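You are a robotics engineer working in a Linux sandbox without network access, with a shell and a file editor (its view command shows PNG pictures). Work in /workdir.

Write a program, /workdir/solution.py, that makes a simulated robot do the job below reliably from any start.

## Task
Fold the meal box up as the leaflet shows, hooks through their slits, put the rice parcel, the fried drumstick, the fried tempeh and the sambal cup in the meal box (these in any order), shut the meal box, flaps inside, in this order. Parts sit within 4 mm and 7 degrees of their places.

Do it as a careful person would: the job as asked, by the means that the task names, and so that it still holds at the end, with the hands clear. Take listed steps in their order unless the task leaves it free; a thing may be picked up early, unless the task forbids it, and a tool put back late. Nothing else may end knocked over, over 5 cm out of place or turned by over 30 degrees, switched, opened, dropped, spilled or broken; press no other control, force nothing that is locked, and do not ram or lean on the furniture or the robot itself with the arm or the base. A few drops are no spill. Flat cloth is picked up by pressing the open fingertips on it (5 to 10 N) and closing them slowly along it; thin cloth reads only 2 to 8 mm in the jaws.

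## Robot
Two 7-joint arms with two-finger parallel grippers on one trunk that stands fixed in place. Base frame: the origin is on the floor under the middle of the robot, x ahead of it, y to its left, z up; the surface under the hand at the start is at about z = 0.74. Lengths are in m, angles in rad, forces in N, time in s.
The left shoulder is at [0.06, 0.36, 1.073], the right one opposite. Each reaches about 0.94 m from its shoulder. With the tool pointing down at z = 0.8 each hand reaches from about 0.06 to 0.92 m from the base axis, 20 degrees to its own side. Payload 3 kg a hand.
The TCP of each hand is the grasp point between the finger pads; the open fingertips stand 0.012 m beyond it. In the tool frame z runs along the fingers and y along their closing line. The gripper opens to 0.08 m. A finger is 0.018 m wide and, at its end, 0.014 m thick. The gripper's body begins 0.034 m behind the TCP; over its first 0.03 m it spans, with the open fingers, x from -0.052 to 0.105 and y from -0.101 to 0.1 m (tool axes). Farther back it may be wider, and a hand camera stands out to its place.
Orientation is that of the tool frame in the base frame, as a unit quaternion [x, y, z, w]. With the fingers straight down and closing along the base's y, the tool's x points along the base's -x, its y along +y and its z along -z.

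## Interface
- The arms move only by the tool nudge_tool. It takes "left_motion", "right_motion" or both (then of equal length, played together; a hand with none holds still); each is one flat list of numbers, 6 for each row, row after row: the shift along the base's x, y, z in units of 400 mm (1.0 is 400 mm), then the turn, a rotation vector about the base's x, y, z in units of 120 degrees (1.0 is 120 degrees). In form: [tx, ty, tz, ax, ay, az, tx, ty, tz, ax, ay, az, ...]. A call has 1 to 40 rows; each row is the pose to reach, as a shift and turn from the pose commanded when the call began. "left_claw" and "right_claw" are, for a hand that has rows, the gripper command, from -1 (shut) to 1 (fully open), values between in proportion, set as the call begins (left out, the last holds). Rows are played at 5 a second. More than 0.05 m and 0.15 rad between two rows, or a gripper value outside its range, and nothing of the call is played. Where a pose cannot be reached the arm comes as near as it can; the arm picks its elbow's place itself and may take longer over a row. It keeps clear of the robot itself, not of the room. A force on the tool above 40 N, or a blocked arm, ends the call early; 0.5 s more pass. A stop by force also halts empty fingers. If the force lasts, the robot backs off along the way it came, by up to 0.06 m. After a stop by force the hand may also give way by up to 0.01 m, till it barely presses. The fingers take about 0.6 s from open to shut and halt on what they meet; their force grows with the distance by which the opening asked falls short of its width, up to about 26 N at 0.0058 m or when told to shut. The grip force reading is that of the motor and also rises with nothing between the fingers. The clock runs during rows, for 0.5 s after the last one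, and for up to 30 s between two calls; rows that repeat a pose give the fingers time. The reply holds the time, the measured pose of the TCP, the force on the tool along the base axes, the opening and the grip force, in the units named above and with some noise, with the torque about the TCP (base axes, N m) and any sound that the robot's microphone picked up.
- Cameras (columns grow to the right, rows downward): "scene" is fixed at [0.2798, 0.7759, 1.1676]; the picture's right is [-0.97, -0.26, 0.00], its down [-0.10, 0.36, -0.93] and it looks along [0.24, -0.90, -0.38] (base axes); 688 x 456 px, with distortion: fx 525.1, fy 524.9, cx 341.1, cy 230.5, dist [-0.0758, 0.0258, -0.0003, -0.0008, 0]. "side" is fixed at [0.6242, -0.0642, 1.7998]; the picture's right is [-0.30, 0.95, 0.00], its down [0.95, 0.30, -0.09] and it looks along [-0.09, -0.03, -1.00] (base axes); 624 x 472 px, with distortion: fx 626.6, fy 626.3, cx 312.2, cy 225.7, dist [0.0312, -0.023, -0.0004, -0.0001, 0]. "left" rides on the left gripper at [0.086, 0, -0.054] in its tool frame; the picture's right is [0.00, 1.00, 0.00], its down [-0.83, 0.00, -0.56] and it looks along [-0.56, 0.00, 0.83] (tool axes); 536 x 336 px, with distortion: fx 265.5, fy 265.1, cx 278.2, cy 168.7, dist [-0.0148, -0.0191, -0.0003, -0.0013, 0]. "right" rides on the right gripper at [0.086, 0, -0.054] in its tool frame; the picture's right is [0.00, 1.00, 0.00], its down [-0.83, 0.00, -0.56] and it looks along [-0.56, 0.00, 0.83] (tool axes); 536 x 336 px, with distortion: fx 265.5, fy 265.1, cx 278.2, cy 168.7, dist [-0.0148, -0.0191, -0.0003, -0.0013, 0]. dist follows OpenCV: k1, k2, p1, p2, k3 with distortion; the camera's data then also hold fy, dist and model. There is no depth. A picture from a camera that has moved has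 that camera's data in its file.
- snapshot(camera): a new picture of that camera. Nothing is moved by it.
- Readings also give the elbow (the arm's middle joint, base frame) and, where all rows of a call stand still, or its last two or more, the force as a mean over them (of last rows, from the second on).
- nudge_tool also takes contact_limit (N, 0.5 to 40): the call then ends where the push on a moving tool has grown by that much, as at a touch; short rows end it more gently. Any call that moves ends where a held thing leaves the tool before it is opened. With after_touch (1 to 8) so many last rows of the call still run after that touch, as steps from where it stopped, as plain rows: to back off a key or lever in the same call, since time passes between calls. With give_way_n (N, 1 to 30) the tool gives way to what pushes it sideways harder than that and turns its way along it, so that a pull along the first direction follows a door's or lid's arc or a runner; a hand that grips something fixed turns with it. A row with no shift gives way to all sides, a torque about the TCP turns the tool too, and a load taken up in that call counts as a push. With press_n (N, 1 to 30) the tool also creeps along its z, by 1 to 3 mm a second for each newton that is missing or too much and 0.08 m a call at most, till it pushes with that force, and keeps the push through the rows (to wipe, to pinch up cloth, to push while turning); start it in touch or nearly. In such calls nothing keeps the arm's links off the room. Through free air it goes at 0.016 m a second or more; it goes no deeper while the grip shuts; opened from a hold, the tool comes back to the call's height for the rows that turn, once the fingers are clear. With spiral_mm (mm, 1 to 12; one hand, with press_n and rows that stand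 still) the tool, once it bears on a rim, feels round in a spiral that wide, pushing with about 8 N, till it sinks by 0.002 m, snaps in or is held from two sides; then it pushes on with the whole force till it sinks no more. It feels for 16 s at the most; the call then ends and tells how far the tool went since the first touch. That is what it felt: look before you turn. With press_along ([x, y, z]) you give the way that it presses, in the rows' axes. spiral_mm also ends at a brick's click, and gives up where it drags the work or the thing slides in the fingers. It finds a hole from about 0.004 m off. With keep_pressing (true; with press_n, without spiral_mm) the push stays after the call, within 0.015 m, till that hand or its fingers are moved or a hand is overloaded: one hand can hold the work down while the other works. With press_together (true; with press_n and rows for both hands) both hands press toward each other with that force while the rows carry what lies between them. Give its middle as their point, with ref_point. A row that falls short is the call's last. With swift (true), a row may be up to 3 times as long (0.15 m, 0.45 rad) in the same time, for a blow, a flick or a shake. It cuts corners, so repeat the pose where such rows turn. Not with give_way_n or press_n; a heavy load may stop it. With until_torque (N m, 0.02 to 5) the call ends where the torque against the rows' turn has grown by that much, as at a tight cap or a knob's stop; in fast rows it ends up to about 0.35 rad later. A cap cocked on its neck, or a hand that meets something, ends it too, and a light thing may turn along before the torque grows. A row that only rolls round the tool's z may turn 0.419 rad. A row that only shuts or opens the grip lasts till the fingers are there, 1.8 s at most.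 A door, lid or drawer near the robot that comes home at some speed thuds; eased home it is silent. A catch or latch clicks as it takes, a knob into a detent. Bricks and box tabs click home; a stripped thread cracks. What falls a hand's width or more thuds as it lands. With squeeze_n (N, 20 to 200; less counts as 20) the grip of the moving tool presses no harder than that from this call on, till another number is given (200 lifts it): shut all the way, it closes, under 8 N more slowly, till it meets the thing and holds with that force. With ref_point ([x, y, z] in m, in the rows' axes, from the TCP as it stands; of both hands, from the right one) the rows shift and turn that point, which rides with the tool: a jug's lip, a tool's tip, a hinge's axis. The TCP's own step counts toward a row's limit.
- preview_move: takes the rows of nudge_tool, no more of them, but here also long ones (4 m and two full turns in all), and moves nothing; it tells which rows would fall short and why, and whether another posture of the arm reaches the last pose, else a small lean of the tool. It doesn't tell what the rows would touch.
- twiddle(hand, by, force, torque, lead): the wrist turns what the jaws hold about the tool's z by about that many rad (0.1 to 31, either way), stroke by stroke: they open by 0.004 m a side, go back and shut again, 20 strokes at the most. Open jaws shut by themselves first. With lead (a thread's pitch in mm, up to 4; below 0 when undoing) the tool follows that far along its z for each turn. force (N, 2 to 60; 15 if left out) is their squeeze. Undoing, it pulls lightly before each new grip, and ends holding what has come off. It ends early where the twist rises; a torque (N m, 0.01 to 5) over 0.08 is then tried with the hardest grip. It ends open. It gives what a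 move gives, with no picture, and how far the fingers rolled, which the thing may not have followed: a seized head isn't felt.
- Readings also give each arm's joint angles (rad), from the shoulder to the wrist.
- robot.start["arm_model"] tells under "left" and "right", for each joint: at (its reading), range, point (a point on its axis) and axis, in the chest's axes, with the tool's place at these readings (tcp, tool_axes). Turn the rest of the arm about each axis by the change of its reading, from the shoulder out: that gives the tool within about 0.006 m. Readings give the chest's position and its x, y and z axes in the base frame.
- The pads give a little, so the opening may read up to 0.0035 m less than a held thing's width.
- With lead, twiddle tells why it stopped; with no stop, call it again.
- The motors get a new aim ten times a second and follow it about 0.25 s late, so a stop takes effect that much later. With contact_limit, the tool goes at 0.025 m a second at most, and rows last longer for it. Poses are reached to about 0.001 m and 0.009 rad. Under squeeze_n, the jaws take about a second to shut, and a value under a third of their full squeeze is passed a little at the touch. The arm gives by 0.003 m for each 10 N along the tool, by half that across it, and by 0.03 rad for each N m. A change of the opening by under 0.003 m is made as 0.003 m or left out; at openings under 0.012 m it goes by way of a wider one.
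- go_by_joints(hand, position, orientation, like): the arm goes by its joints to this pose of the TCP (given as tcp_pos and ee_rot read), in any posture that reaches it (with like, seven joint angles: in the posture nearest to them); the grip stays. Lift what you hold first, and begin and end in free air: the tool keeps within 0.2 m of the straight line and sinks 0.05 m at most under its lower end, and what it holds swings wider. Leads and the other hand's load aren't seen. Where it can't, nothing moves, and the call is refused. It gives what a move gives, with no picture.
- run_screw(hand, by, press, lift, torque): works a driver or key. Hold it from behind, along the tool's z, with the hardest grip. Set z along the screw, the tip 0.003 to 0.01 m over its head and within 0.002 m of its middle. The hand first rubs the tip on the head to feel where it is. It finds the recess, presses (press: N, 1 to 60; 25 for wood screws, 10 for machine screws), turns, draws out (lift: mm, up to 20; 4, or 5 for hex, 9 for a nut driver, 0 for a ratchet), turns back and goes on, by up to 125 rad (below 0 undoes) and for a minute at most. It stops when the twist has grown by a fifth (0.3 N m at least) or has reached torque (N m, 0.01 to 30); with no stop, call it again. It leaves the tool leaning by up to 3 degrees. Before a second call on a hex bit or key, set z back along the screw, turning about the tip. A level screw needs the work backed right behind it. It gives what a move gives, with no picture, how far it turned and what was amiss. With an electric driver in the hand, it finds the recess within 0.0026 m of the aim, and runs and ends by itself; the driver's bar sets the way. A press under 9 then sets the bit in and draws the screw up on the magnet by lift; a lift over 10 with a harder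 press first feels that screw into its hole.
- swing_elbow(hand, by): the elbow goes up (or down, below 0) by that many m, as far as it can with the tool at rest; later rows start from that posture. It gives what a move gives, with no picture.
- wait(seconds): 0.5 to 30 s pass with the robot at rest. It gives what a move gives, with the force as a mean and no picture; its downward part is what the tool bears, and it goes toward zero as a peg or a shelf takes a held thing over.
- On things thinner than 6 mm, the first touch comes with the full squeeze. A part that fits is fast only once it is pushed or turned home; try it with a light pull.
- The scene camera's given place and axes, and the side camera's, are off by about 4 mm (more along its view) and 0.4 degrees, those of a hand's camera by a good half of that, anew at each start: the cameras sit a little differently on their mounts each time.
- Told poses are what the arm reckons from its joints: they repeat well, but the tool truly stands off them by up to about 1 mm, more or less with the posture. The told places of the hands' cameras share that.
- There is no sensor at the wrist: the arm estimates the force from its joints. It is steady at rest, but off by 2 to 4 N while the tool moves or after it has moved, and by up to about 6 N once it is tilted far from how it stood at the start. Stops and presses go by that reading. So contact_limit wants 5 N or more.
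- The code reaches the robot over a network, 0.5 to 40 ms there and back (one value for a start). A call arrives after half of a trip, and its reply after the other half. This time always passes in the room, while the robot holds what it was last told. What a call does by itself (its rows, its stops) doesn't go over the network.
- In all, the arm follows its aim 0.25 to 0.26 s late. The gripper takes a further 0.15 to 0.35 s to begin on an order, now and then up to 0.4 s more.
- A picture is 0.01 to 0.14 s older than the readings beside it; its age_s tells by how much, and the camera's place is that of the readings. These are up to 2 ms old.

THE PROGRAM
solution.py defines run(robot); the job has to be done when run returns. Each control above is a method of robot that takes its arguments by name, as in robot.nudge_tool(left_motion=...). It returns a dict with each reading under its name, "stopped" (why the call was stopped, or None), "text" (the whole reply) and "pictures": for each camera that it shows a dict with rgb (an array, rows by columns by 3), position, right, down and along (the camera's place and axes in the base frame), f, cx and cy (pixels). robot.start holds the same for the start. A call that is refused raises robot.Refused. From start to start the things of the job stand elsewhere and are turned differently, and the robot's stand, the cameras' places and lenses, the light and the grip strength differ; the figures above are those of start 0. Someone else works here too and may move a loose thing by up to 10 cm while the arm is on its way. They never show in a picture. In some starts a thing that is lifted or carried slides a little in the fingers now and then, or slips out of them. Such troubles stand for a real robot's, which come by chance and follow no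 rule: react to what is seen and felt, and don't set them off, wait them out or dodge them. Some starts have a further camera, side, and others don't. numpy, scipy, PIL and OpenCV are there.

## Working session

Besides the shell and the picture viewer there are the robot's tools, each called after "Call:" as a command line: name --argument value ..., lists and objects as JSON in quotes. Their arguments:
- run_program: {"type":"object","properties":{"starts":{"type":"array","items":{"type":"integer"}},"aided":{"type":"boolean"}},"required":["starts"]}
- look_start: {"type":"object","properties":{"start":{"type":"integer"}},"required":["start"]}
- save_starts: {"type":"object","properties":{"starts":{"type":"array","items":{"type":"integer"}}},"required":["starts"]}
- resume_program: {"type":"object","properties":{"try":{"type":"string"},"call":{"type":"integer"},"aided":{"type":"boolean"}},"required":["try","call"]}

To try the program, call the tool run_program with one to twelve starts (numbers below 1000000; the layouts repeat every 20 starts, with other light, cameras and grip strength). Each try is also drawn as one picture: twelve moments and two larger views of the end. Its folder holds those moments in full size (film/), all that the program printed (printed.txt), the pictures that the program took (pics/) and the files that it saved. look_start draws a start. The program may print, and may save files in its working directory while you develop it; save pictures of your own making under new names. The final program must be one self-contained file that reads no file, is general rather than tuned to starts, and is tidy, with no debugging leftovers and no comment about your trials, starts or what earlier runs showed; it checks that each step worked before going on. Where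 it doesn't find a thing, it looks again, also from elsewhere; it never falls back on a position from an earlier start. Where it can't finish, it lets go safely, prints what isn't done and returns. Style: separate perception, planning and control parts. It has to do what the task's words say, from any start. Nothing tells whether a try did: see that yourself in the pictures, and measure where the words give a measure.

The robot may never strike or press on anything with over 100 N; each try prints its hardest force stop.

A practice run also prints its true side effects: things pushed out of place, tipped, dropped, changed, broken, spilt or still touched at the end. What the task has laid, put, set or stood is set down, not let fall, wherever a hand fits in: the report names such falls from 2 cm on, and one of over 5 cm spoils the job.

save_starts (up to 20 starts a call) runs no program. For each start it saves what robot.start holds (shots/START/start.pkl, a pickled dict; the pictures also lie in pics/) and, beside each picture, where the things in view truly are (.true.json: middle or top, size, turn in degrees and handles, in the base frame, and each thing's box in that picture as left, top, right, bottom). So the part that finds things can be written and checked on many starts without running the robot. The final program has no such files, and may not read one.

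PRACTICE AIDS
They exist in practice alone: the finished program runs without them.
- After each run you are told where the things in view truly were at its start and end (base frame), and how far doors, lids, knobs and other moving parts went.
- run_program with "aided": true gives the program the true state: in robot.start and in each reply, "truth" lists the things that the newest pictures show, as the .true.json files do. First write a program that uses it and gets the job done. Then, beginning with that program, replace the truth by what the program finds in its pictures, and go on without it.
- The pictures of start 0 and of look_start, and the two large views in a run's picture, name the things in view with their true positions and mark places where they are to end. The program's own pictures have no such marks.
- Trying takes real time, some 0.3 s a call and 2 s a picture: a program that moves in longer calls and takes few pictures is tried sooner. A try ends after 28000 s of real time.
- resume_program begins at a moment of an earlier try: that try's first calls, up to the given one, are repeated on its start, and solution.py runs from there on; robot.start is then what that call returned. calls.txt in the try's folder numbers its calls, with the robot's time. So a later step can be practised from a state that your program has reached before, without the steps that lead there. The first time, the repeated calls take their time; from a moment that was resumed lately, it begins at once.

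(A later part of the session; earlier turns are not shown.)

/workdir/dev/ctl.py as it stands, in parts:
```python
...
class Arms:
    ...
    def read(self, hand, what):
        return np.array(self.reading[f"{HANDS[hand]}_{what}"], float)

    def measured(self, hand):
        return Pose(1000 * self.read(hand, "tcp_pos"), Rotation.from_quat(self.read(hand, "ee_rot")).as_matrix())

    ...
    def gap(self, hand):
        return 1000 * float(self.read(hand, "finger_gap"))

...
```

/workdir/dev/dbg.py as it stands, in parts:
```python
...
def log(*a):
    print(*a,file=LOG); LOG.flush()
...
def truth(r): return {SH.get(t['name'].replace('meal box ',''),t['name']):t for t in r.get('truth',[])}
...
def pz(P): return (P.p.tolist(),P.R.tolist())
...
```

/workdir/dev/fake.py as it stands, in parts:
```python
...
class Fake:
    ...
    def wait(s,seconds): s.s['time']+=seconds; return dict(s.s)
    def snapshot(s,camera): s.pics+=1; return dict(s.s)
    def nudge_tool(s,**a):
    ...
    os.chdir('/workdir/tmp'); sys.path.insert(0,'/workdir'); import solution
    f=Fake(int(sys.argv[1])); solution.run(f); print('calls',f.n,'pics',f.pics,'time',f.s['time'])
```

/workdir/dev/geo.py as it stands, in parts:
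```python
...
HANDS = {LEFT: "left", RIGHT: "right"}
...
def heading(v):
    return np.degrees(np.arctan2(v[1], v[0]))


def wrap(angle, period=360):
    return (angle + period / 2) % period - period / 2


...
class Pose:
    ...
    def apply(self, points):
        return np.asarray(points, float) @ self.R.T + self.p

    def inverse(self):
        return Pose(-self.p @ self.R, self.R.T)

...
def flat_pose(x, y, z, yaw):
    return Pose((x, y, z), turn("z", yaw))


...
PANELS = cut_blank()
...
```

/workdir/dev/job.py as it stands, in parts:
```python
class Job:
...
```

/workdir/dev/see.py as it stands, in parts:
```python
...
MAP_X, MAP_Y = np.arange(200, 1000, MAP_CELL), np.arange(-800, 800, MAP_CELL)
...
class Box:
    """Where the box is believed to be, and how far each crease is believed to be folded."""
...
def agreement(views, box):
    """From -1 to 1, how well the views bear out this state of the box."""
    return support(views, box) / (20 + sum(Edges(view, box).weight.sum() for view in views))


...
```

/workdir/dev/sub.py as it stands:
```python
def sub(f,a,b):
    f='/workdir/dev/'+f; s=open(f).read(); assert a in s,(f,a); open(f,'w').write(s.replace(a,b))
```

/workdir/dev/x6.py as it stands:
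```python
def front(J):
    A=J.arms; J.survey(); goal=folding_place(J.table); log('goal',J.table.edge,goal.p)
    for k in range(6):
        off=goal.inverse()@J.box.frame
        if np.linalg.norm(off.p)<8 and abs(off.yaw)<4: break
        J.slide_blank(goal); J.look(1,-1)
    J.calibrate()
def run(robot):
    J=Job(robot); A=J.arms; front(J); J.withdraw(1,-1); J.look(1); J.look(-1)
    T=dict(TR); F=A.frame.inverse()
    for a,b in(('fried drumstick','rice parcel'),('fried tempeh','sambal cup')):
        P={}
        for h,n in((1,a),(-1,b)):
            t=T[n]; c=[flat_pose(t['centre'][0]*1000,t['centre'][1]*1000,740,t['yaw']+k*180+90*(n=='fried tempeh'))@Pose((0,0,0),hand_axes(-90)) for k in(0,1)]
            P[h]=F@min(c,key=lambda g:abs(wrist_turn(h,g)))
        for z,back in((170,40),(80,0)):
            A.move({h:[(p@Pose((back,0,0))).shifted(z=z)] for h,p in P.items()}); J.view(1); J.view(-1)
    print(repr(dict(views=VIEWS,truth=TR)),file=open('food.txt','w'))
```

Call:
run_program --starts '[2,4,9,11,12,16]' --aided true

```text
start 2: the program crashed; ended at 3 s after 3 calls; force stops 0; side effects: none; picture: runs/039_start2/film.png
truly, at the start (base frame, m): meal box middle [0.573, -0.093, 0.741], turned -97.0 degrees; rice parcel middle [0.581, -0.472, 0.76], turned 44.0 degrees; meal box inside top [0.573, -0.093, 0.741], turned -97.0 degrees; fried drumstick middle [0.711, 0.249, 0.759], turned 64.0 degrees; fried tempeh middle [0.797, 0.216, 0.753], turned 50.0 degrees; sambal cup middle [0.652, -0.536, 0.757], turned 48.0 degrees; meal box back right hook middle [0.632, -0.237, 0.741], turned to 0.0 degrees (shut 90.0, open 0.0); meal box right wall middle [0.558, -0.21, 0.741], turned to 0.0 degrees (shut 90.0, open 0.0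); meal box back right corner tab middle [0.644, -0.212, 0.741], turned to 0.0 degrees (shut 90.0, open 0.0); pink tray middle [0.611, -0.499, 0.746], turned 48.0 degrees; meal box front right hook middle [0.481, -0.218, 0.741], turned to 0.0 degrees (shut 90.0, open 0.0); meal box left wall middle [0.588, 0.023, 0.741], turned to 0.0 degrees (shut 90.0, open 0.0); meal box front left hook middle [0.515, 0.051, 0.741], turned to 0.0 degrees (shut 90.0, open 0.0); meal box back left hook middle [0.666, 0.031, 0.741], turned to 0.0 degrees (shut 90.0, open 0.0); meal box front left corner tab middle [0.503, 0.026, 0.741], turned to 0.0 degrees (shut 90.0, open 0.0); meal box front right corner tab middle [0.475, -0.19, 0.741], turned to 0.0 degrees (shut 90.0, open 0.0)
truly, at the end (base frame, m): meal box middle [0.573, -0.093, 0.741], turned -97.0 degrees; rice parcel middle [0.581, -0.472, 0.76], turned 44.0 degrees; meal box inside top [0.573, -0.093, 0.741], turned -97.0 degrees; fried drumstick middle [0.711, 0.249, 0.759], turned 64.0 degrees; fried tempeh middle [0.797, 0.216, 0.753], turned 50.0 degrees; sambal cup middle [0.652, -0.536, 0.757], turned 48.0 degrees; meal box front right hook middle [0.481, -0.218, 0.741], turned to 0.0 degrees (shut 90.0, open 0.0)
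truly, parts that move: meal box back right hook turns from 90 (shut) to 0 (open) degrees: 0 at the start, 0 to 0 on the way, 0 at the end; meal box right wall turns from 90 (shut) to 0 (open) degrees: 0 at the start, 0 to 0 on the way, 0 at the end; meal box back right corner tab turns from 90 (shut) to 0 (open) degrees: 0 at the start, 0 to 0 on the way, 0 at the end; meal box front right hook turns from 90 (shut) to 0 (open) degrees: 0 at the start, 0 to 0 on the way, 0 at the end; meal box left wall turns from 90 (shut) to 0 (open) degrees: 0 at the start, 0 to 0 on the way, 0 at the end; meal box front left hook turns from 90 (shut) to 0 (open) degrees: 0 at the start, 0 to 0 on the way, 0 at the end; meal box back left hook turns from 90 (shut) to 0 (open) degrees: 0 at the start, 0 to 0 on the way, 0 at the end; meal box front left corner tab turns from 90 (shut) to 0 (open) degrees: 0 at the start, 0 to 0 on the way, 0 at the end
Traceback (most recent call last):
  File "solution.py", line 1115, in run
    J=Job(robot); A=J.arms; front(J); J.withdraw(1,-1); J.look(1); J.look(-1)
                            ~~~~~^^^
  File "solution.py", line 1108, in front
    A=J.arms; J.survey(); goal=folding_place(J.table); log('goal',J.table.edge,goal.p)
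              ~~~~~~~~^^
  File "solution.py", line 783, in survey
    self.table = Table(self.look(*HANDS, reach=320, swing=180))
                       ~~~~~~~~~^^^^^^^^^^^^^^^^^^^^^^^^^^^^^^
  File "solution.py", line 766, in look
    views = [self.view(hand) for hand in hands]
             ~~~~~~~~~^^^^^^
  File "solution.py", line 759, in view
    trace_view(self, hand, reply, parts)  #DEV
    ^^^^^^^^^^
NameError: name 'trace_view' is not defined

start 4: the program crashed; ended at 3 s after 3 calls; force stops 0; side effects: none; picture: runs/039_start4/film.png
truly, at the start (base frame, m): meal box middle [0.52, 0.014, 0.741], turned -58.0 degrees; rice parcel middle [0.53, -0.273, 0.76], turned -97.0 degrees; meal box inside top [0.52, 0.014, 0.741], turned -58.0 degrees; fried drumstick middle [0.525, 0.302, 0.759], turned -111.0 degrees; fried tempeh middle [0.437, 0.327, 0.753], turned -125.0 degrees; sambal cup middle [0.435, -0.268, 0.757], turned -93.0 degrees; yellow tray middle [0.496, 0.3, 0.746], turned -119.0 degrees; meal box left lid wing middle [0.615, 0.187, 0.741], turned to 0.0 degrees (shut 90.0, open 0.0); meal box back left hook middle [0.512, 0.169, 0.741], turned to 0.0 degrees (shut 90.0, open 0.0); meal box back left corner tab middle [0.534, 0.152, 0.741], turned to 0.0 degrees (shut 90.0, open 0.0); meal box front right corner tab middle [0.506, -0.124, 0.741], turned to 0.0 degrees (shut 90.0, open 0.0); meal box front right hook middle [0.528, -0.141, 0.741], turned to 0.0 degrees (shut 90.0, open 0.0); pink tray middle [0.49, -0.271, 0.746], turned -93.0 degrees; meal box tuck flap middle [0.726, 0.145, 0.741], turned to 0.0 degrees (shut 90.0, open 0.0); meal box lid middle [0.666, 0.107, 0.741], turned to -0.0 degrees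 (shut 90.0, open 0.0); meal box right wall middle [0.583, -0.085, 0.741], turned to 0.0 degrees (shut 90.0, open 0.0)
truly, at the end (base frame, m): meal box middle [0.52, 0.014, 0.741], turned -58.0 degrees; rice parcel middle [0.53, -0.273, 0.76], turned -97.0 degrees; meal box inside top [0.52, 0.014, 0.741], turned -58.0 degrees; fried drumstick middle [0.525, 0.302, 0.759], turned -111.0 degrees; fried tempeh middle [0.437, 0.327, 0.753], turned -125.0 degrees; sambal cup middle [0.435, -0.268, 0.757], turned -93.0 degrees; yellow tray middle [0.496, 0.3, 0.746], turned -119.0 degrees; pink tray middle [0.49, -0.271, 0.746], turned -93.0 degrees
truly, parts that move: meal box left lid wing turns from 90 (shut) to 0 (open) degrees: 0 at the start, 0 to 0 on the way, 0 at the end; meal box back left hook turns from 90 (shut) to 0 (open) degrees: 0 at the start, 0 to 0 on the way, 0 at the end; meal box back left corner tab turns from 90 (shut) to 0 (open) degrees: 0 at the start, 0 to 0 on the way, 0 at the end; meal box front right corner tab turns from 90 (shut) to 0 (open) degrees: 0 at the start, 0 to 0 on the way, 0 at the end; meal box front right hook turns from 90 (shut) to 0 (open) degrees: 0 at the start, 0 to 0 on the way, 0 at the end; meal box tuck flap turns from 90 (shut) to 0 (open) degrees: 0 at the start, 0 to 0 on the way, 0 at the end; meal box lid turns from 90 (shut) to 0 (open) degrees: -0 at the start, -0 to -0 on the way, -0 at the end; meal box right wall turns from 90 (shut) to 0 (open) degrees: 0 at the start, 0 to 0 on the way, 0 at the end
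Traceback (most recent call last):
  File "solution.py", line 1115, in run
    J=Job(robot); A=J.arms; front(J); J.withdraw(1,-1); J.look(1); J.look(-1)
                            ~~~~~^^^
  File "solution.py", line 1108, in front
    A=J.arms; J.survey(); goal=folding_place(J.table); log('goal',J.table.edge,goal.p)
              ~~~~~~~~^^
  File "solution.py", line 783, in survey
    self.table = Table(self.look(*HANDS, reach=320, swing=180))
                       ~~~~~~~~~^^^^^^^^^^^^^^^^^^^^^^^^^^^^^^
  File "solution.py", line 766, in look
    views = [self.view(hand) for hand in hands]
             ~~~~~~~~~^^^^^^
  File "solution.py", line 759, in view
    trace_view(self, hand, reply, parts)  #DEV
    ^^^^^^^^^^
NameError: name 'trace_view' is not defined

start 9: the program crashed; ended at 4 s after 3 calls; force stops 0; side effects: none; picture: runs/039_start9/film.png
truly, at the start (base frame, m): meal box middle [0.482, -0.117, 0.741], turned 46.0 degrees; rice parcel middle [0.585, -0.518, 0.76], turned -169.0 degrees; meal box inside top [0.482, -0.117, 0.741], turned 46.0 degrees; fried drumstick middle [0.442, 0.351, 0.759], turned 15.0 degrees; fried tempeh middle [0.473, 0.265, 0.753], turned 1.0 degrees; sambal cup middle [0.56, -0.427, 0.757], turned -165.0 degrees; meal box front left corner tab middle [0.467, -0.254, 0.741], turned to 0.0 degrees (shut 90.0, open 0.0); pink tray middle [0.575, -0.48, 0.746], turned -165.0 degrees; meal box front wall middle [0.544, -0.177, 0.741], turned to -0.0 degrees (shut 90.0, open 0.0); meal box back right hook middle [0.522, 0.033, 0.741], turned to 0.0 degrees (shut 90.0, open 0.0); meal box back right corner tab middle [0.497, 0.021, 0.741], turned to 0.0 degrees (shut 90.0, open 0.0); meal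 box right wall middle [0.564, -0.033, 0.741], turned to 0.0 degrees (shut 90.0, open 0.0); leaflet middle [0.763, -0.118, 0.873], turned -86.0 degrees; meal box left wall middle [0.4, -0.201, 0.741], turned to 0.0 degrees (shut 90.0, open 0.0); meal box front right hook middle [0.631, -0.074, 0.741], turned to 0.0 degrees (shut 90.0, open 0.0); meal box right lid wing middle [0.425, 0.072, 0.741], turned to 0.0 degrees (shut 90.0, open 0.0)
truly, at the end (base frame, m): meal box middle [0.482, -0.117, 0.741], turned 46.0 degrees; rice parcel middle [0.585, -0.518, 0.76], turned -169.0 degrees; meal box inside top [0.482, -0.117, 0.741], turned 46.0 degrees; fried drumstick middle [0.442, 0.351, 0.759], turned 15.0 degrees; fried tempeh middle [0.473, 0.265, 0.753], turned 1.0 degrees; sambal cup middle [0.56, -0.427, 0.757], turned -165.0 degrees; meal box front left hook middle [0.442, -0.267, 0.741], turned to 0.0 degrees (shut 90.0, open 0.0); yellow tray middle [0.46, 0.329, 0.746], turned 7.0 degrees; meal box left wall middle [0.4, -0.201, 0.741], turned to 0.0 degrees (shut 90.0, open 0.0); meal box front left corner tab middle [0.467, -0.254, 0.741], turned to 0.0 degrees (shut 90.0, open 0.0); meal box back left hook middle [0.333, -0.16, 0.741], turned to 0.0 degrees (shut 90.0, open 0.0)
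truly, parts that move: meal box front left corner tab turns from 90 (shut) to 0 (open) degrees: 0 at the start, 0 to 0 on the way, 0 at the end; meal box front wall turns from 90 (shut) to 0 (open) degrees: -0 at the start, -0 to -0 on the way, -0 at the end; meal box back right hook turns from 90 (shut) to 0 (open) degrees: 0 at the start, 0 to 0 on the way, 0 at the end; meal box back right corner tab turns from 90 (shut) to 0 (open) degrees: 0 at the start, 0 to 0 on the way, 0 at the end; meal box right wall turns from 90 (shut) to 0 (open) degrees: 0 at the start, 0 to 0 on the way, 0 at the end; meal box left wall turns from 90 (shut) to 0 (open) degrees: 0 at the start, 0 to 0 on the way, 0 at the end; meal box front right hook turns from 90 (shut) to 0 (open) degrees: 0 at the start, 0 to 0 on the way, 0 at the end; meal box right lid wing turns from 90 (shut) to 0 (open) degrees: 0 at the start, 0 to 0 on the way, 0 at the end
Traceback (most recent call last):
  File "solution.py", line 1115, in run
    J=Job(robot); A=J.arms; front(J); J.withdraw(1,-1); J.look(1); J.look(-1)
                            ~~~~~^^^
  File "solution.py", line 1108, in front
    A=J.arms; J.survey(); goal=folding_place(J.table); log('goal',J.table.edge,goal.p)
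              ~~~~~~~~^^
  File "solution.py", line 783, in survey
    self.table = Table(self.look(*HANDS, reach=320, swing=180))
                       ~~~~~~~~~^^^^^^^^^^^^^^^^^^^^^^^^^^^^^^
  File "solution.py", line 766, in look
    views = [self.view(hand) for hand in hands]
             ~~~~~~~~~^^^^^^
  File "solution.py", line 759, in view
    trace_view(self, hand, reply, parts)  #DEV
    ^^^^^^^^^^
NameError: name 'trace_view' is not defined

start 11: the program crashed; ended at 4 s after 3 calls; force stops 0; side effects: none; picture: runs/039_start11/film.png
truly, at the start (base frame, m): meal box middle [0.545, -0.189, 0.741], turned -41.0 degrees; rice parcel middle [0.455, -0.44, 0.76], turned 71.0 degrees; meal box inside top [0.545, -0.189, 0.741], turned -41.0 degrees; fried drumstick middle [0.539, 0.202, 0.759], turned -50.0 degrees; fried tempeh middle [0.473, 0.138, 0.753], turned -64.0 degrees; sambal cup middle [0.547, -0.464, 0.757], turned 75.0 degrees; pink tray middle [0.494, -0.45, 0.746], turned 75.0 degrees; meal box left lid wing middle [0.587, 0.004, 0.741], turned to 0.0 degrees (shut 90.0, open 0.0); meal box back left corner tab middle [0.52, -0.053, 0.741], turned to 0.0 degrees (shut 90.0, open 0.0); meal box back left hook middle [0.494, -0.042, 0.741], turned to 0.0 degrees (shut 90.0, open 0.0); meal box lid middle [0.659, -0.059, 0.741], turned to -0.0 degrees (shut 90.0, open 0.0); meal box front right corner tab middle [0.57, -0.325, 0.741], turned to 0.0 degrees (shut 90.0, open 0.0); meal box tuck flap middle [0.706, -0.006, 0.741], turned to 0.0 degrees (shut 90.0, open 0.0); meal box back wall middle [0.603, -0.123, 0.741], turned to -0.0 degrees (shut 90.0, open 0.0); meal box front right hook middle [0.596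, -0.335, 0.741], turned to 0.0 degrees (shut 90.0, open 0.0); yellow tray middle [0.526, 0.176, 0.746], turned -58.0 degrees
truly, at the end (base frame, m): meal box middle [0.545, -0.189, 0.741], turned -41.0 degrees; rice parcel middle [0.455, -0.44, 0.76], turned 71.0 degrees; meal box inside top [0.545, -0.189, 0.741], turned -41.0 degrees; fried drumstick middle [0.539, 0.202, 0.759], turned -50.0 degrees; fried tempeh middle [0.473, 0.138, 0.753], turned -64.0 degrees; sambal cup middle [0.547, -0.464, 0.757], turned 75.0 degrees; meal box front left corner tab middle [0.407, -0.181, 0.741], turned to 0.0 degrees (shut 90.0, open 0.0); meal box front wall middle [0.488, -0.254, 0.741], turned to -0.0 degrees (shut 90.0, open 0.0); meal box front left hook middle [0.393, -0.157, 0.741], turned to 0.0 degrees (shut 90.0, open 0.0)
truly, parts that move: meal box left lid wing turns from 90 (shut) to 0 (open) degrees: 0 at the start, 0 to 0 on the way, 0 at the end; meal box back left corner tab turns from 90 (shut) to 0 (open) degrees: 0 at the start, 0 to 0 on the way, 0 at the end; meal box back left hook turns from 90 (shut) to 0 (open) degrees: 0 at the start, 0 to 0 on the way, 0 at the end; meal box lid turns from 90 (shut) to 0 (open) degrees: -0 at the start, -0 to -0 on the way, -0 at the end; meal box front right corner tab turns from 90 (shut) to 0 (open) degrees: 0 at the start, 0 to 0 on the way, 0 at the end; meal box tuck flap turns from 90 (shut) to 0 (open) degrees: 0 at the start, 0 to 0 on the way, 0 at the end; meal box back wall turns from 90 (shut) to 0 (open) degrees: -0 at the start, -0 to -0 on the way, -0 at the end; meal box front right hook turns from 90 (shut) to 0 (open) degrees: 0 at the start, 0 to 0 on the way, 0 at the end
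Traceback (most recent call last):
  File "solution.py", line 1115, in run
    J=Job(robot); A=J.arms; front(J); J.withdraw(1,-1); J.look(1); J.look(-1)
                            ~~~~~^^^
  File "solution.py", line 1108, in front
    A=J.arms; J.survey(); goal=folding_place(J.table); log('goal',J.table.edge,goal.p)
              ~~~~~~~~^^
  File "solution.py", line 783, in survey
    self.table = Table(self.look(*HANDS, reach=320, swing=180))
                       ~~~~~~~~~^^^^^^^^^^^^^^^^^^^^^^^^^^^^^^
  File "solution.py", line 766, in look
    views = [self.view(hand) for hand in hands]
             ~~~~~~~~~^^^^^^
  File "solution.py", line 759, in view
    trace_view(self, hand, reply, parts)  #DEV
    ^^^^^^^^^^
NameError: name 'trace_view' is not defined

start 12: the program crashed; ended at 3 s after 3 calls; force stops 0; side effects: none; picture: runs/039_start12/film.png
truly, at the start (base frame, m): meal box middle [0.687, 0.057, 0.741], turned 103.0 degrees; rice parcel middle [0.524, -0.214, 0.76], turned 4.0 degrees; meal box inside top [0.687, 0.057, 0.741], turned 103.0 degrees; fried drumstick middle [0.688, 0.405, 0.759], turned -34.0 degrees; fried tempeh middle [0.643, 0.325, 0.753], turned -48.0 degrees; sambal cup middle [0.537, -0.308, 0.757], turned 8.0 degrees; meal box left lid wing middle [0.539, -0.074, 0.741], turned to 0.0 degrees (shut 90.0, open 0.0); meal box back left hook middle [0.642, -0.092, 0.741], turned to 0.0 degrees (shut 90.0, open 0.0); meal box back left corner tab middle [0.627, -0.068, 0.741], turned to 0.0 degrees (shut 90.0, open 0.0); pink tray middle [0.53, -0.254, 0.746], turned 8.0 degrees; meal box lid middle [0.518, 0.019, 0.741], turned to -0.0 degrees (shut 90.0, open 0.0); meal box left wall middle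 [0.712, -0.057, 0.741], turned to 0.0 degrees (shut 90.0, open 0.0); meal box tuck flap middle [0.449, 0.003, 0.741], turned to 0.0 degrees (shut 90.0, open 0.0); meal box back wall middle [0.602, 0.038, 0.741], turned to -0.0 degrees (shut 90.0, open 0.0); yellow tray middle [0.683, 0.377, 0.746], turned -42.0 degrees; meal box back right hook middle [0.583, 0.172, 0.741], turned to 0.0 degrees (shut 90.0, open 0.0)
truly, at the end (base frame, m): meal box middle [0.687, 0.057, 0.741], turned 103.0 degrees; rice parcel middle [0.524, -0.214, 0.76], turned 4.0 degrees; meal box inside top [0.687, 0.057, 0.741], turned 103.0 degrees; fried drumstick middle [0.688, 0.405, 0.759], turned -34.0 degrees; fried tempeh middle [0.643, 0.325, 0.753], turned -48.0 degrees; sambal cup middle [0.537, -0.308, 0.757], turned 8.0 degrees
truly, parts that move: meal box left lid wing turns from 90 (shut) to 0 (open) degrees: 0 at the start, 0 to 0 on the way, 0 at the end; meal box back left hook turns from 90 (shut) to 0 (open) degrees: 0 at the start, 0 to 0 on the way, 0 at the end; meal box back left corner tab turns from 90 (shut) to 0 (open) degrees: 0 at the start, 0 to 0 on the way, 0 at the end; meal box lid turns from 90 (shut) to 0 (open) degrees: -0 at the start, -0 to -0 on the way, -0 at the end; meal box left wall turns from 90 (shut) to 0 (open) degrees: 0 at the start, 0 to 0 on the way, 0 at the end; meal box tuck flap turns from 90 (shut) to 0 (open) degrees: 0 at the start, 0 to 0 on the way, 0 at the end; meal box back wall turns from 90 (shut) to 0 (open) degrees: -0 at the start, -0 to -0 on the way, -0 at the end; meal box back right hook turns from 90 (shut) to 0 (open) degrees: 0 at the start, 0 to 0 on the way, 0 at the end
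Traceback (most recent call last):
  File "solution.py", line 1115, in run
    J=Job(robot); A=J.arms; front(J); J.withdraw(1,-1); J.look(1); J.look(-1)
                            ~~~~~^^^
  File "solution.py", line 1108, in front
    A=J.arms; J.survey(); goal=folding_place(J.table); log('goal',J.table.edge,goal.p)
              ~~~~~~~~^^
  File "solution.py", line 783, in survey
    self.table = Table(self.look(*HANDS, reach=320, swing=180))
                       ~~~~~~~~~^^^^^^^^^^^^^^^^^^^^^^^^^^^^^^
  File "solution.py", line 766, in look
    views = [self.view(hand) for hand in hands]
             ~~~~~~~~~^^^^^^
  File "solution.py", line 759, in view
    trace_view(self, hand, reply, parts)  #DEV
    ^^^^^^^^^^
NameError: name 'trace_view' is not defined

start 16: the program crashed; ended at 3 s after 3 calls; force stops 0; side effects: none; picture: runs/039_start16/film.png
truly, at the start (base frame, m): meal box middle [0.519, -0.145, 0.741], turned 163.0 degrees; rice parcel middle [0.68, -0.445, 0.76], turned -94.0 degrees; meal box inside top [0.519, -0.145, 0.742], turned 163.0 degrees; fried drumstick middle [0.57, 0.191, 0.759], turned 127.0 degrees; fried tempeh middle [0.639, 0.252, 0.753], turned 113.0 degrees; sambal cup middle [0.585, -0.445, 0.758], turned -90.0 degrees; meal box left lid wing middle [0.561, -0.338, 0.741], turned to -0.0 degrees (shut 90.0, open 0.0); meal box back left corner tab middle [0.599, -0.258, 0.741], turned to 0.0 degrees (shut 90.0, open 0.0); meal box back left hook middle [0.627, -0.257, 0.741], turned to 0.0 degrees (shut 90.0, open 0.0); pink tray middle [0.64, -0.445, 0.747], turned -90.0 degrees; meal box lid middle [0.47, -0.311, 0.741], turned to -0.0 degrees (shut 90.0, open 0.0); meal box back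 wall middle [0.494, -0.229, 0.741], turned to -0.0 degrees (shut 90.0, open 0.0); meal box tuck flap middle [0.45, -0.379, 0.741], turned to 0.0 degrees (shut 90.0, open 0.0); meal box left wall middle [0.632, -0.179, 0.741], turned to 0.0 degrees (shut 90.0, open 0.0); meal box front right hook middle [0.411, -0.034, 0.741], turned to 0.0 degrees (shut 90.0, open 0.0); meal box front right corner tab middle [0.439, -0.032, 0.741], turned to -0.0 degrees (shut 90.0, open 0.0)
truly, at the end (base frame, m): meal box middle [0.519, -0.145, 0.741], turned 163.0 degrees; rice parcel middle [0.68, -0.445, 0.76], turned -94.0 degrees; meal box inside top [0.519, -0.145, 0.742], turned 163.0 degrees; fried drumstick middle [0.57, 0.191, 0.759], turned 127.0 degrees; fried tempeh middle [0.639, 0.252, 0.753], turned 113.0 degrees; sambal cup middle [0.585, -0.445, 0.758], turned -90.0 degrees; meal box right lid wing middle [0.378, -0.284, 0.741], turned to 0.0 degrees (shut 90.0, open 0.0); meal box lid middle [0.47, -0.311, 0.741], turned to -0.0 degrees (shut 90.0, open 0.0); meal box back right corner tab middle [0.39, -0.196, 0.741], turned to 0.0 degrees (shut 90.0, open 0.0); meal box tuck flap middle [0.45, -0.379, 0.741], turned to 0.0 degrees (shut 90.0, open 0.0); meal box back right hook middle [0.368, -0.18, 0.741], turned to 0.0 degrees (shut 90.0, open 0.0)
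truly, parts that move: meal box left lid wing turns from 90 (shut) to 0 (open) degrees: -0 at the start, -0 to -0 on the way, -0 at the end; meal box back left corner tab turns from 90 (shut) to 0 (open) degrees: 0 at the start, 0 to 0 on the way, 0 at the end; meal box back left hook turns from 90 (shut) to 0 (open) degrees: 0 at the start, 0 to 0 on the way, 0 at the end; meal box lid turns from 90 (shut) to 0 (open) degrees: -0 at the start, -0 to -0 on the way, -0 at the end; meal box back wall turns from 90 (shut) to 0 (open) degrees: -0 at the start, -0 to -0 on the way, -0 at the end; meal box tuck flap turns from 90 (shut) to 0 (open) degrees: 0 at the start, 0 to 0 on the way, 0 at the end; meal box left wall turns from 90 (shut) to 0 (open) degrees: 0 at the start, 0 to 0 on the way, 0 at the end; meal box front right hook turns from 90 (shut) to 0 (open) degrees: 0 at the start, 0 to 0 on the way, 0 at the end
Traceback (most recent call last):
  File "solution.py", line 1115, in run
    J=Job(robot); A=J.arms; front(J); J.withdraw(1,-1); J.look(1); J.look(-1)
                            ~~~~~^^^
  File "solution.py", line 1108, in front
    A=J.arms; J.survey(); goal=folding_place(J.table); log('goal',J.table.edge,goal.p)
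              ~~~~~~~~^^
  File "solution.py", line 783, in survey
    self.table = Table(self.look(*HANDS, reach=320, swing=180))
                       ~~~~~~~~~^^^^^^^^^^^^^^^^^^^^^^^^^^^^^^
  File "solution.py", line 766, in look
    views = [self.view(hand) for hand in hands]
             ~~~~~~~~~^^^^^^
  File "solution.py", line 759, in view
    trace_view(self, hand, reply, parts)  #DEV
    ^^^^^^^^^^
NameError: name 'trace_view' is not defined
```

```bash
cd /workdir && tail -3 dev/dbg.py | cut -c1-80 && cat >> dev/dbg.py <<'EOF'
def snap(self,*cams):
    for c in cams: r=self.robot.snapshot(camera=HANDS.get(c,c))
    return r
Job.snap=snap
LR={1:'R',-1:'L'}; FB={-1:'F',1:'B'}
TN={'lid':'LID','tuck':'TF'}
for s_ in(1,-1):
    TN['side',s_]=LR[s_]+'W'; TN['wing',s_]=LR[s_]+'WG'; TN['wall',s_]=FB[s_]+'W'
    for e_ in(1,-1): TN['tab',s_,e_]=FB[e_]+LR[s_]+'T'; TN['hook',s_,e_]=FB[e_]+LR[s_]+'H'
LOOKS=open('looks.txt','w'); VIEWS=[]; TR={}
def trace_edge(s): log('edge',[(int(MAP_X[i]),round(float(s[i]),2)) for i in np.flatnonzero((s>.3)&(s==ndimage.maximum_filter1d(s,9)))])
def trace_view(J,hand,reply,parts):
    TR.update(truth(reply)); p=reply['pictures'][HANDS[hand]]
    VIEWS.append(dict(hand=hand,t=reply['time'],pos=list(map(float,p['position'])),arms={h:(pz(J.arms.measured(h)),J.arms.gap(h)) for h in HANDS}))
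def true_frame():
    b=TR['box']; yaw=b['yaw']
    ax=[heading(TR[k]['axis'])-o for k,o in(('LW',90),('RW',-90),('FW',180),('BW',0),('LID',0)) if k in TR]
    ax=[a for a in ax if abs(wrap(a-yaw))<1]
    if ax: yaw+=wrap(ax[0]-yaw)*0.8
    return flat_pose(b['centre'][0]*1000,b['centre'][1]*1000,740,yaw)
def bz(b): return b and (b.frame.p.tolist(),float(b.frame.yaw),{k:float(v) for k,v in b.angles.items()})
def trace_look(J,views,box,scans):
    rec=dict(views=VIEWS[-len(views):],prior=bz(J.box),box=bz(box),scans=scans,mounts={h:pz(m) for h,m in J.mounts.items()})
    s=f"LOOK{len(VIEWS)} {VIEWS[-1]['t']} {''.join(HANDS[v.hand][0] for v in views)}"
    if box: s+=f" {box.frame.p[:2]} {box.frame.yaw:.1f} a{agreement(views,box):.2f}"
    if 'box' in TR:
        F=true_frame(); rec['true']=bz(Box(F,{k:TR.get(n,{}).get('now',0) for k,n in TN.items()}))
        if box:
            s+=f" err{F.inverse().apply(box.frame.p)[:2]} {wrap(box.frame.yaw-F.yaw):.1f} "
            s+=' '.join(f"{n}={box.angles[k]:.0f}/{TR[n]['now']:.0f}" for k,n in TN.items() if n in TR and (k in(scans or()) or abs(box.angles[k]-TR[n]['now'])>max(3,300/PANELS[k].length)))
    elif box: s+=' '+' '.join(f"{TN[k]}={box.angles[k]:.0f}" for k in scans or())
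    log(s); print(repr(rec),file=LOOKS); LOOKS.flush()
EOF
cat >> dev/mk.py <<'EOF'
import symtable,builtins
top=symtable.symtable(src,'solution.py','exec'); known={s.get_name() for s in top.get_symbols() if s.is_assigned() or s.is_imported() or s.is_namespace()}|set(dir(builtins))
def walk(t):
    for s in t.get_symbols():
        if s.is_global() and s.is_referenced() and s.get_name() not in known: print('UNDEFINED',s.get_name(),'in',t.get_name())
    for c in t.get_children(): walk(c)
walk(top)
EOF
python3 - <<'EOF'
exec(open('/workdir/dev/sub.py').read())
sub('fake.py',"    f=Fake(int(sys.argv[1])); solution.run(f)","""    f=Fake(int(sys.argv[1])); S=solution; real=S.locate_box
    S.locate_box=lambda views,box,*a,**k: real(views,box,*a,**k) if f.pics<=2 else box
    S.fit_box=lambda views,box,*a,_f=S.fit_box,**k: [_f(views,box,*a,**k),box][f.pics>2]
    solution.run(f)""")
sub('fake.py',"    def snapshot(","    def go_by_joints(s,**a): return dict(s.s)\n    def snapshot(")
EOF
python3 dev/mk.py geo.py see.py plan.py ctl.py job.py dbg.py x6.py && python3 dev/fake.py 10 && cut -c1-200 tmp/log.txt
```

```text
        f"| {A.frame.inverse().apply(1000*vec(*b['centre'])).round()} {wrap(b['y
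    SEEN.update(new)
def js(A): log([(A.reading[n+'_joint angles'],A.reading[n+'_elbow']) for n in HA
UNDEFINED RESUME in restore
calls 17 pics 20 time 60.0
LOOK2 2.6 lr [ 686.2 -259.3] 53.9 a0.88 err[0.7 0.2] -0.0 
edge [(440, 1.0)]
goal 440 [555. -70. 740.]
path [array([555., -70.,  54.]), array([555., -70.,  76.]), array([555., -70.,  90.])]
slid 15.2 r[-0.  0. -0.] F[0. 0. 0.] | [-1. -0.  1.] 0 t0 
LOOK4 21.3 lr [555. -70.] 90.0 a-0.53 err[ 76.5 217.7] 36.1 
LOOK10 47.6 lllrrr [555. -70.] 90.0 a-0.56 err[ 76.5 217.7] 36.1 
LOOK10 47.6 lllrrr [555. -70.] 90.0 a-0.56 err[ 76.5 217.7] 36.1 
mounts [(array([-0.9, -2.3,  5.8]), [0.13, 0.06, 0.02]), (array([ 0.5, -1.8,  6.1]), [0.2, -0.1, -0.01])]
LOOK11 50.6 l [555. -70.] 90.0 a-0.57 err[ 76.5 217.7] 36.1 
LOOK12 50.6 r [555. -70.] 90.0 a-0.43 err[ 76.5 217.7] 36.1 
```

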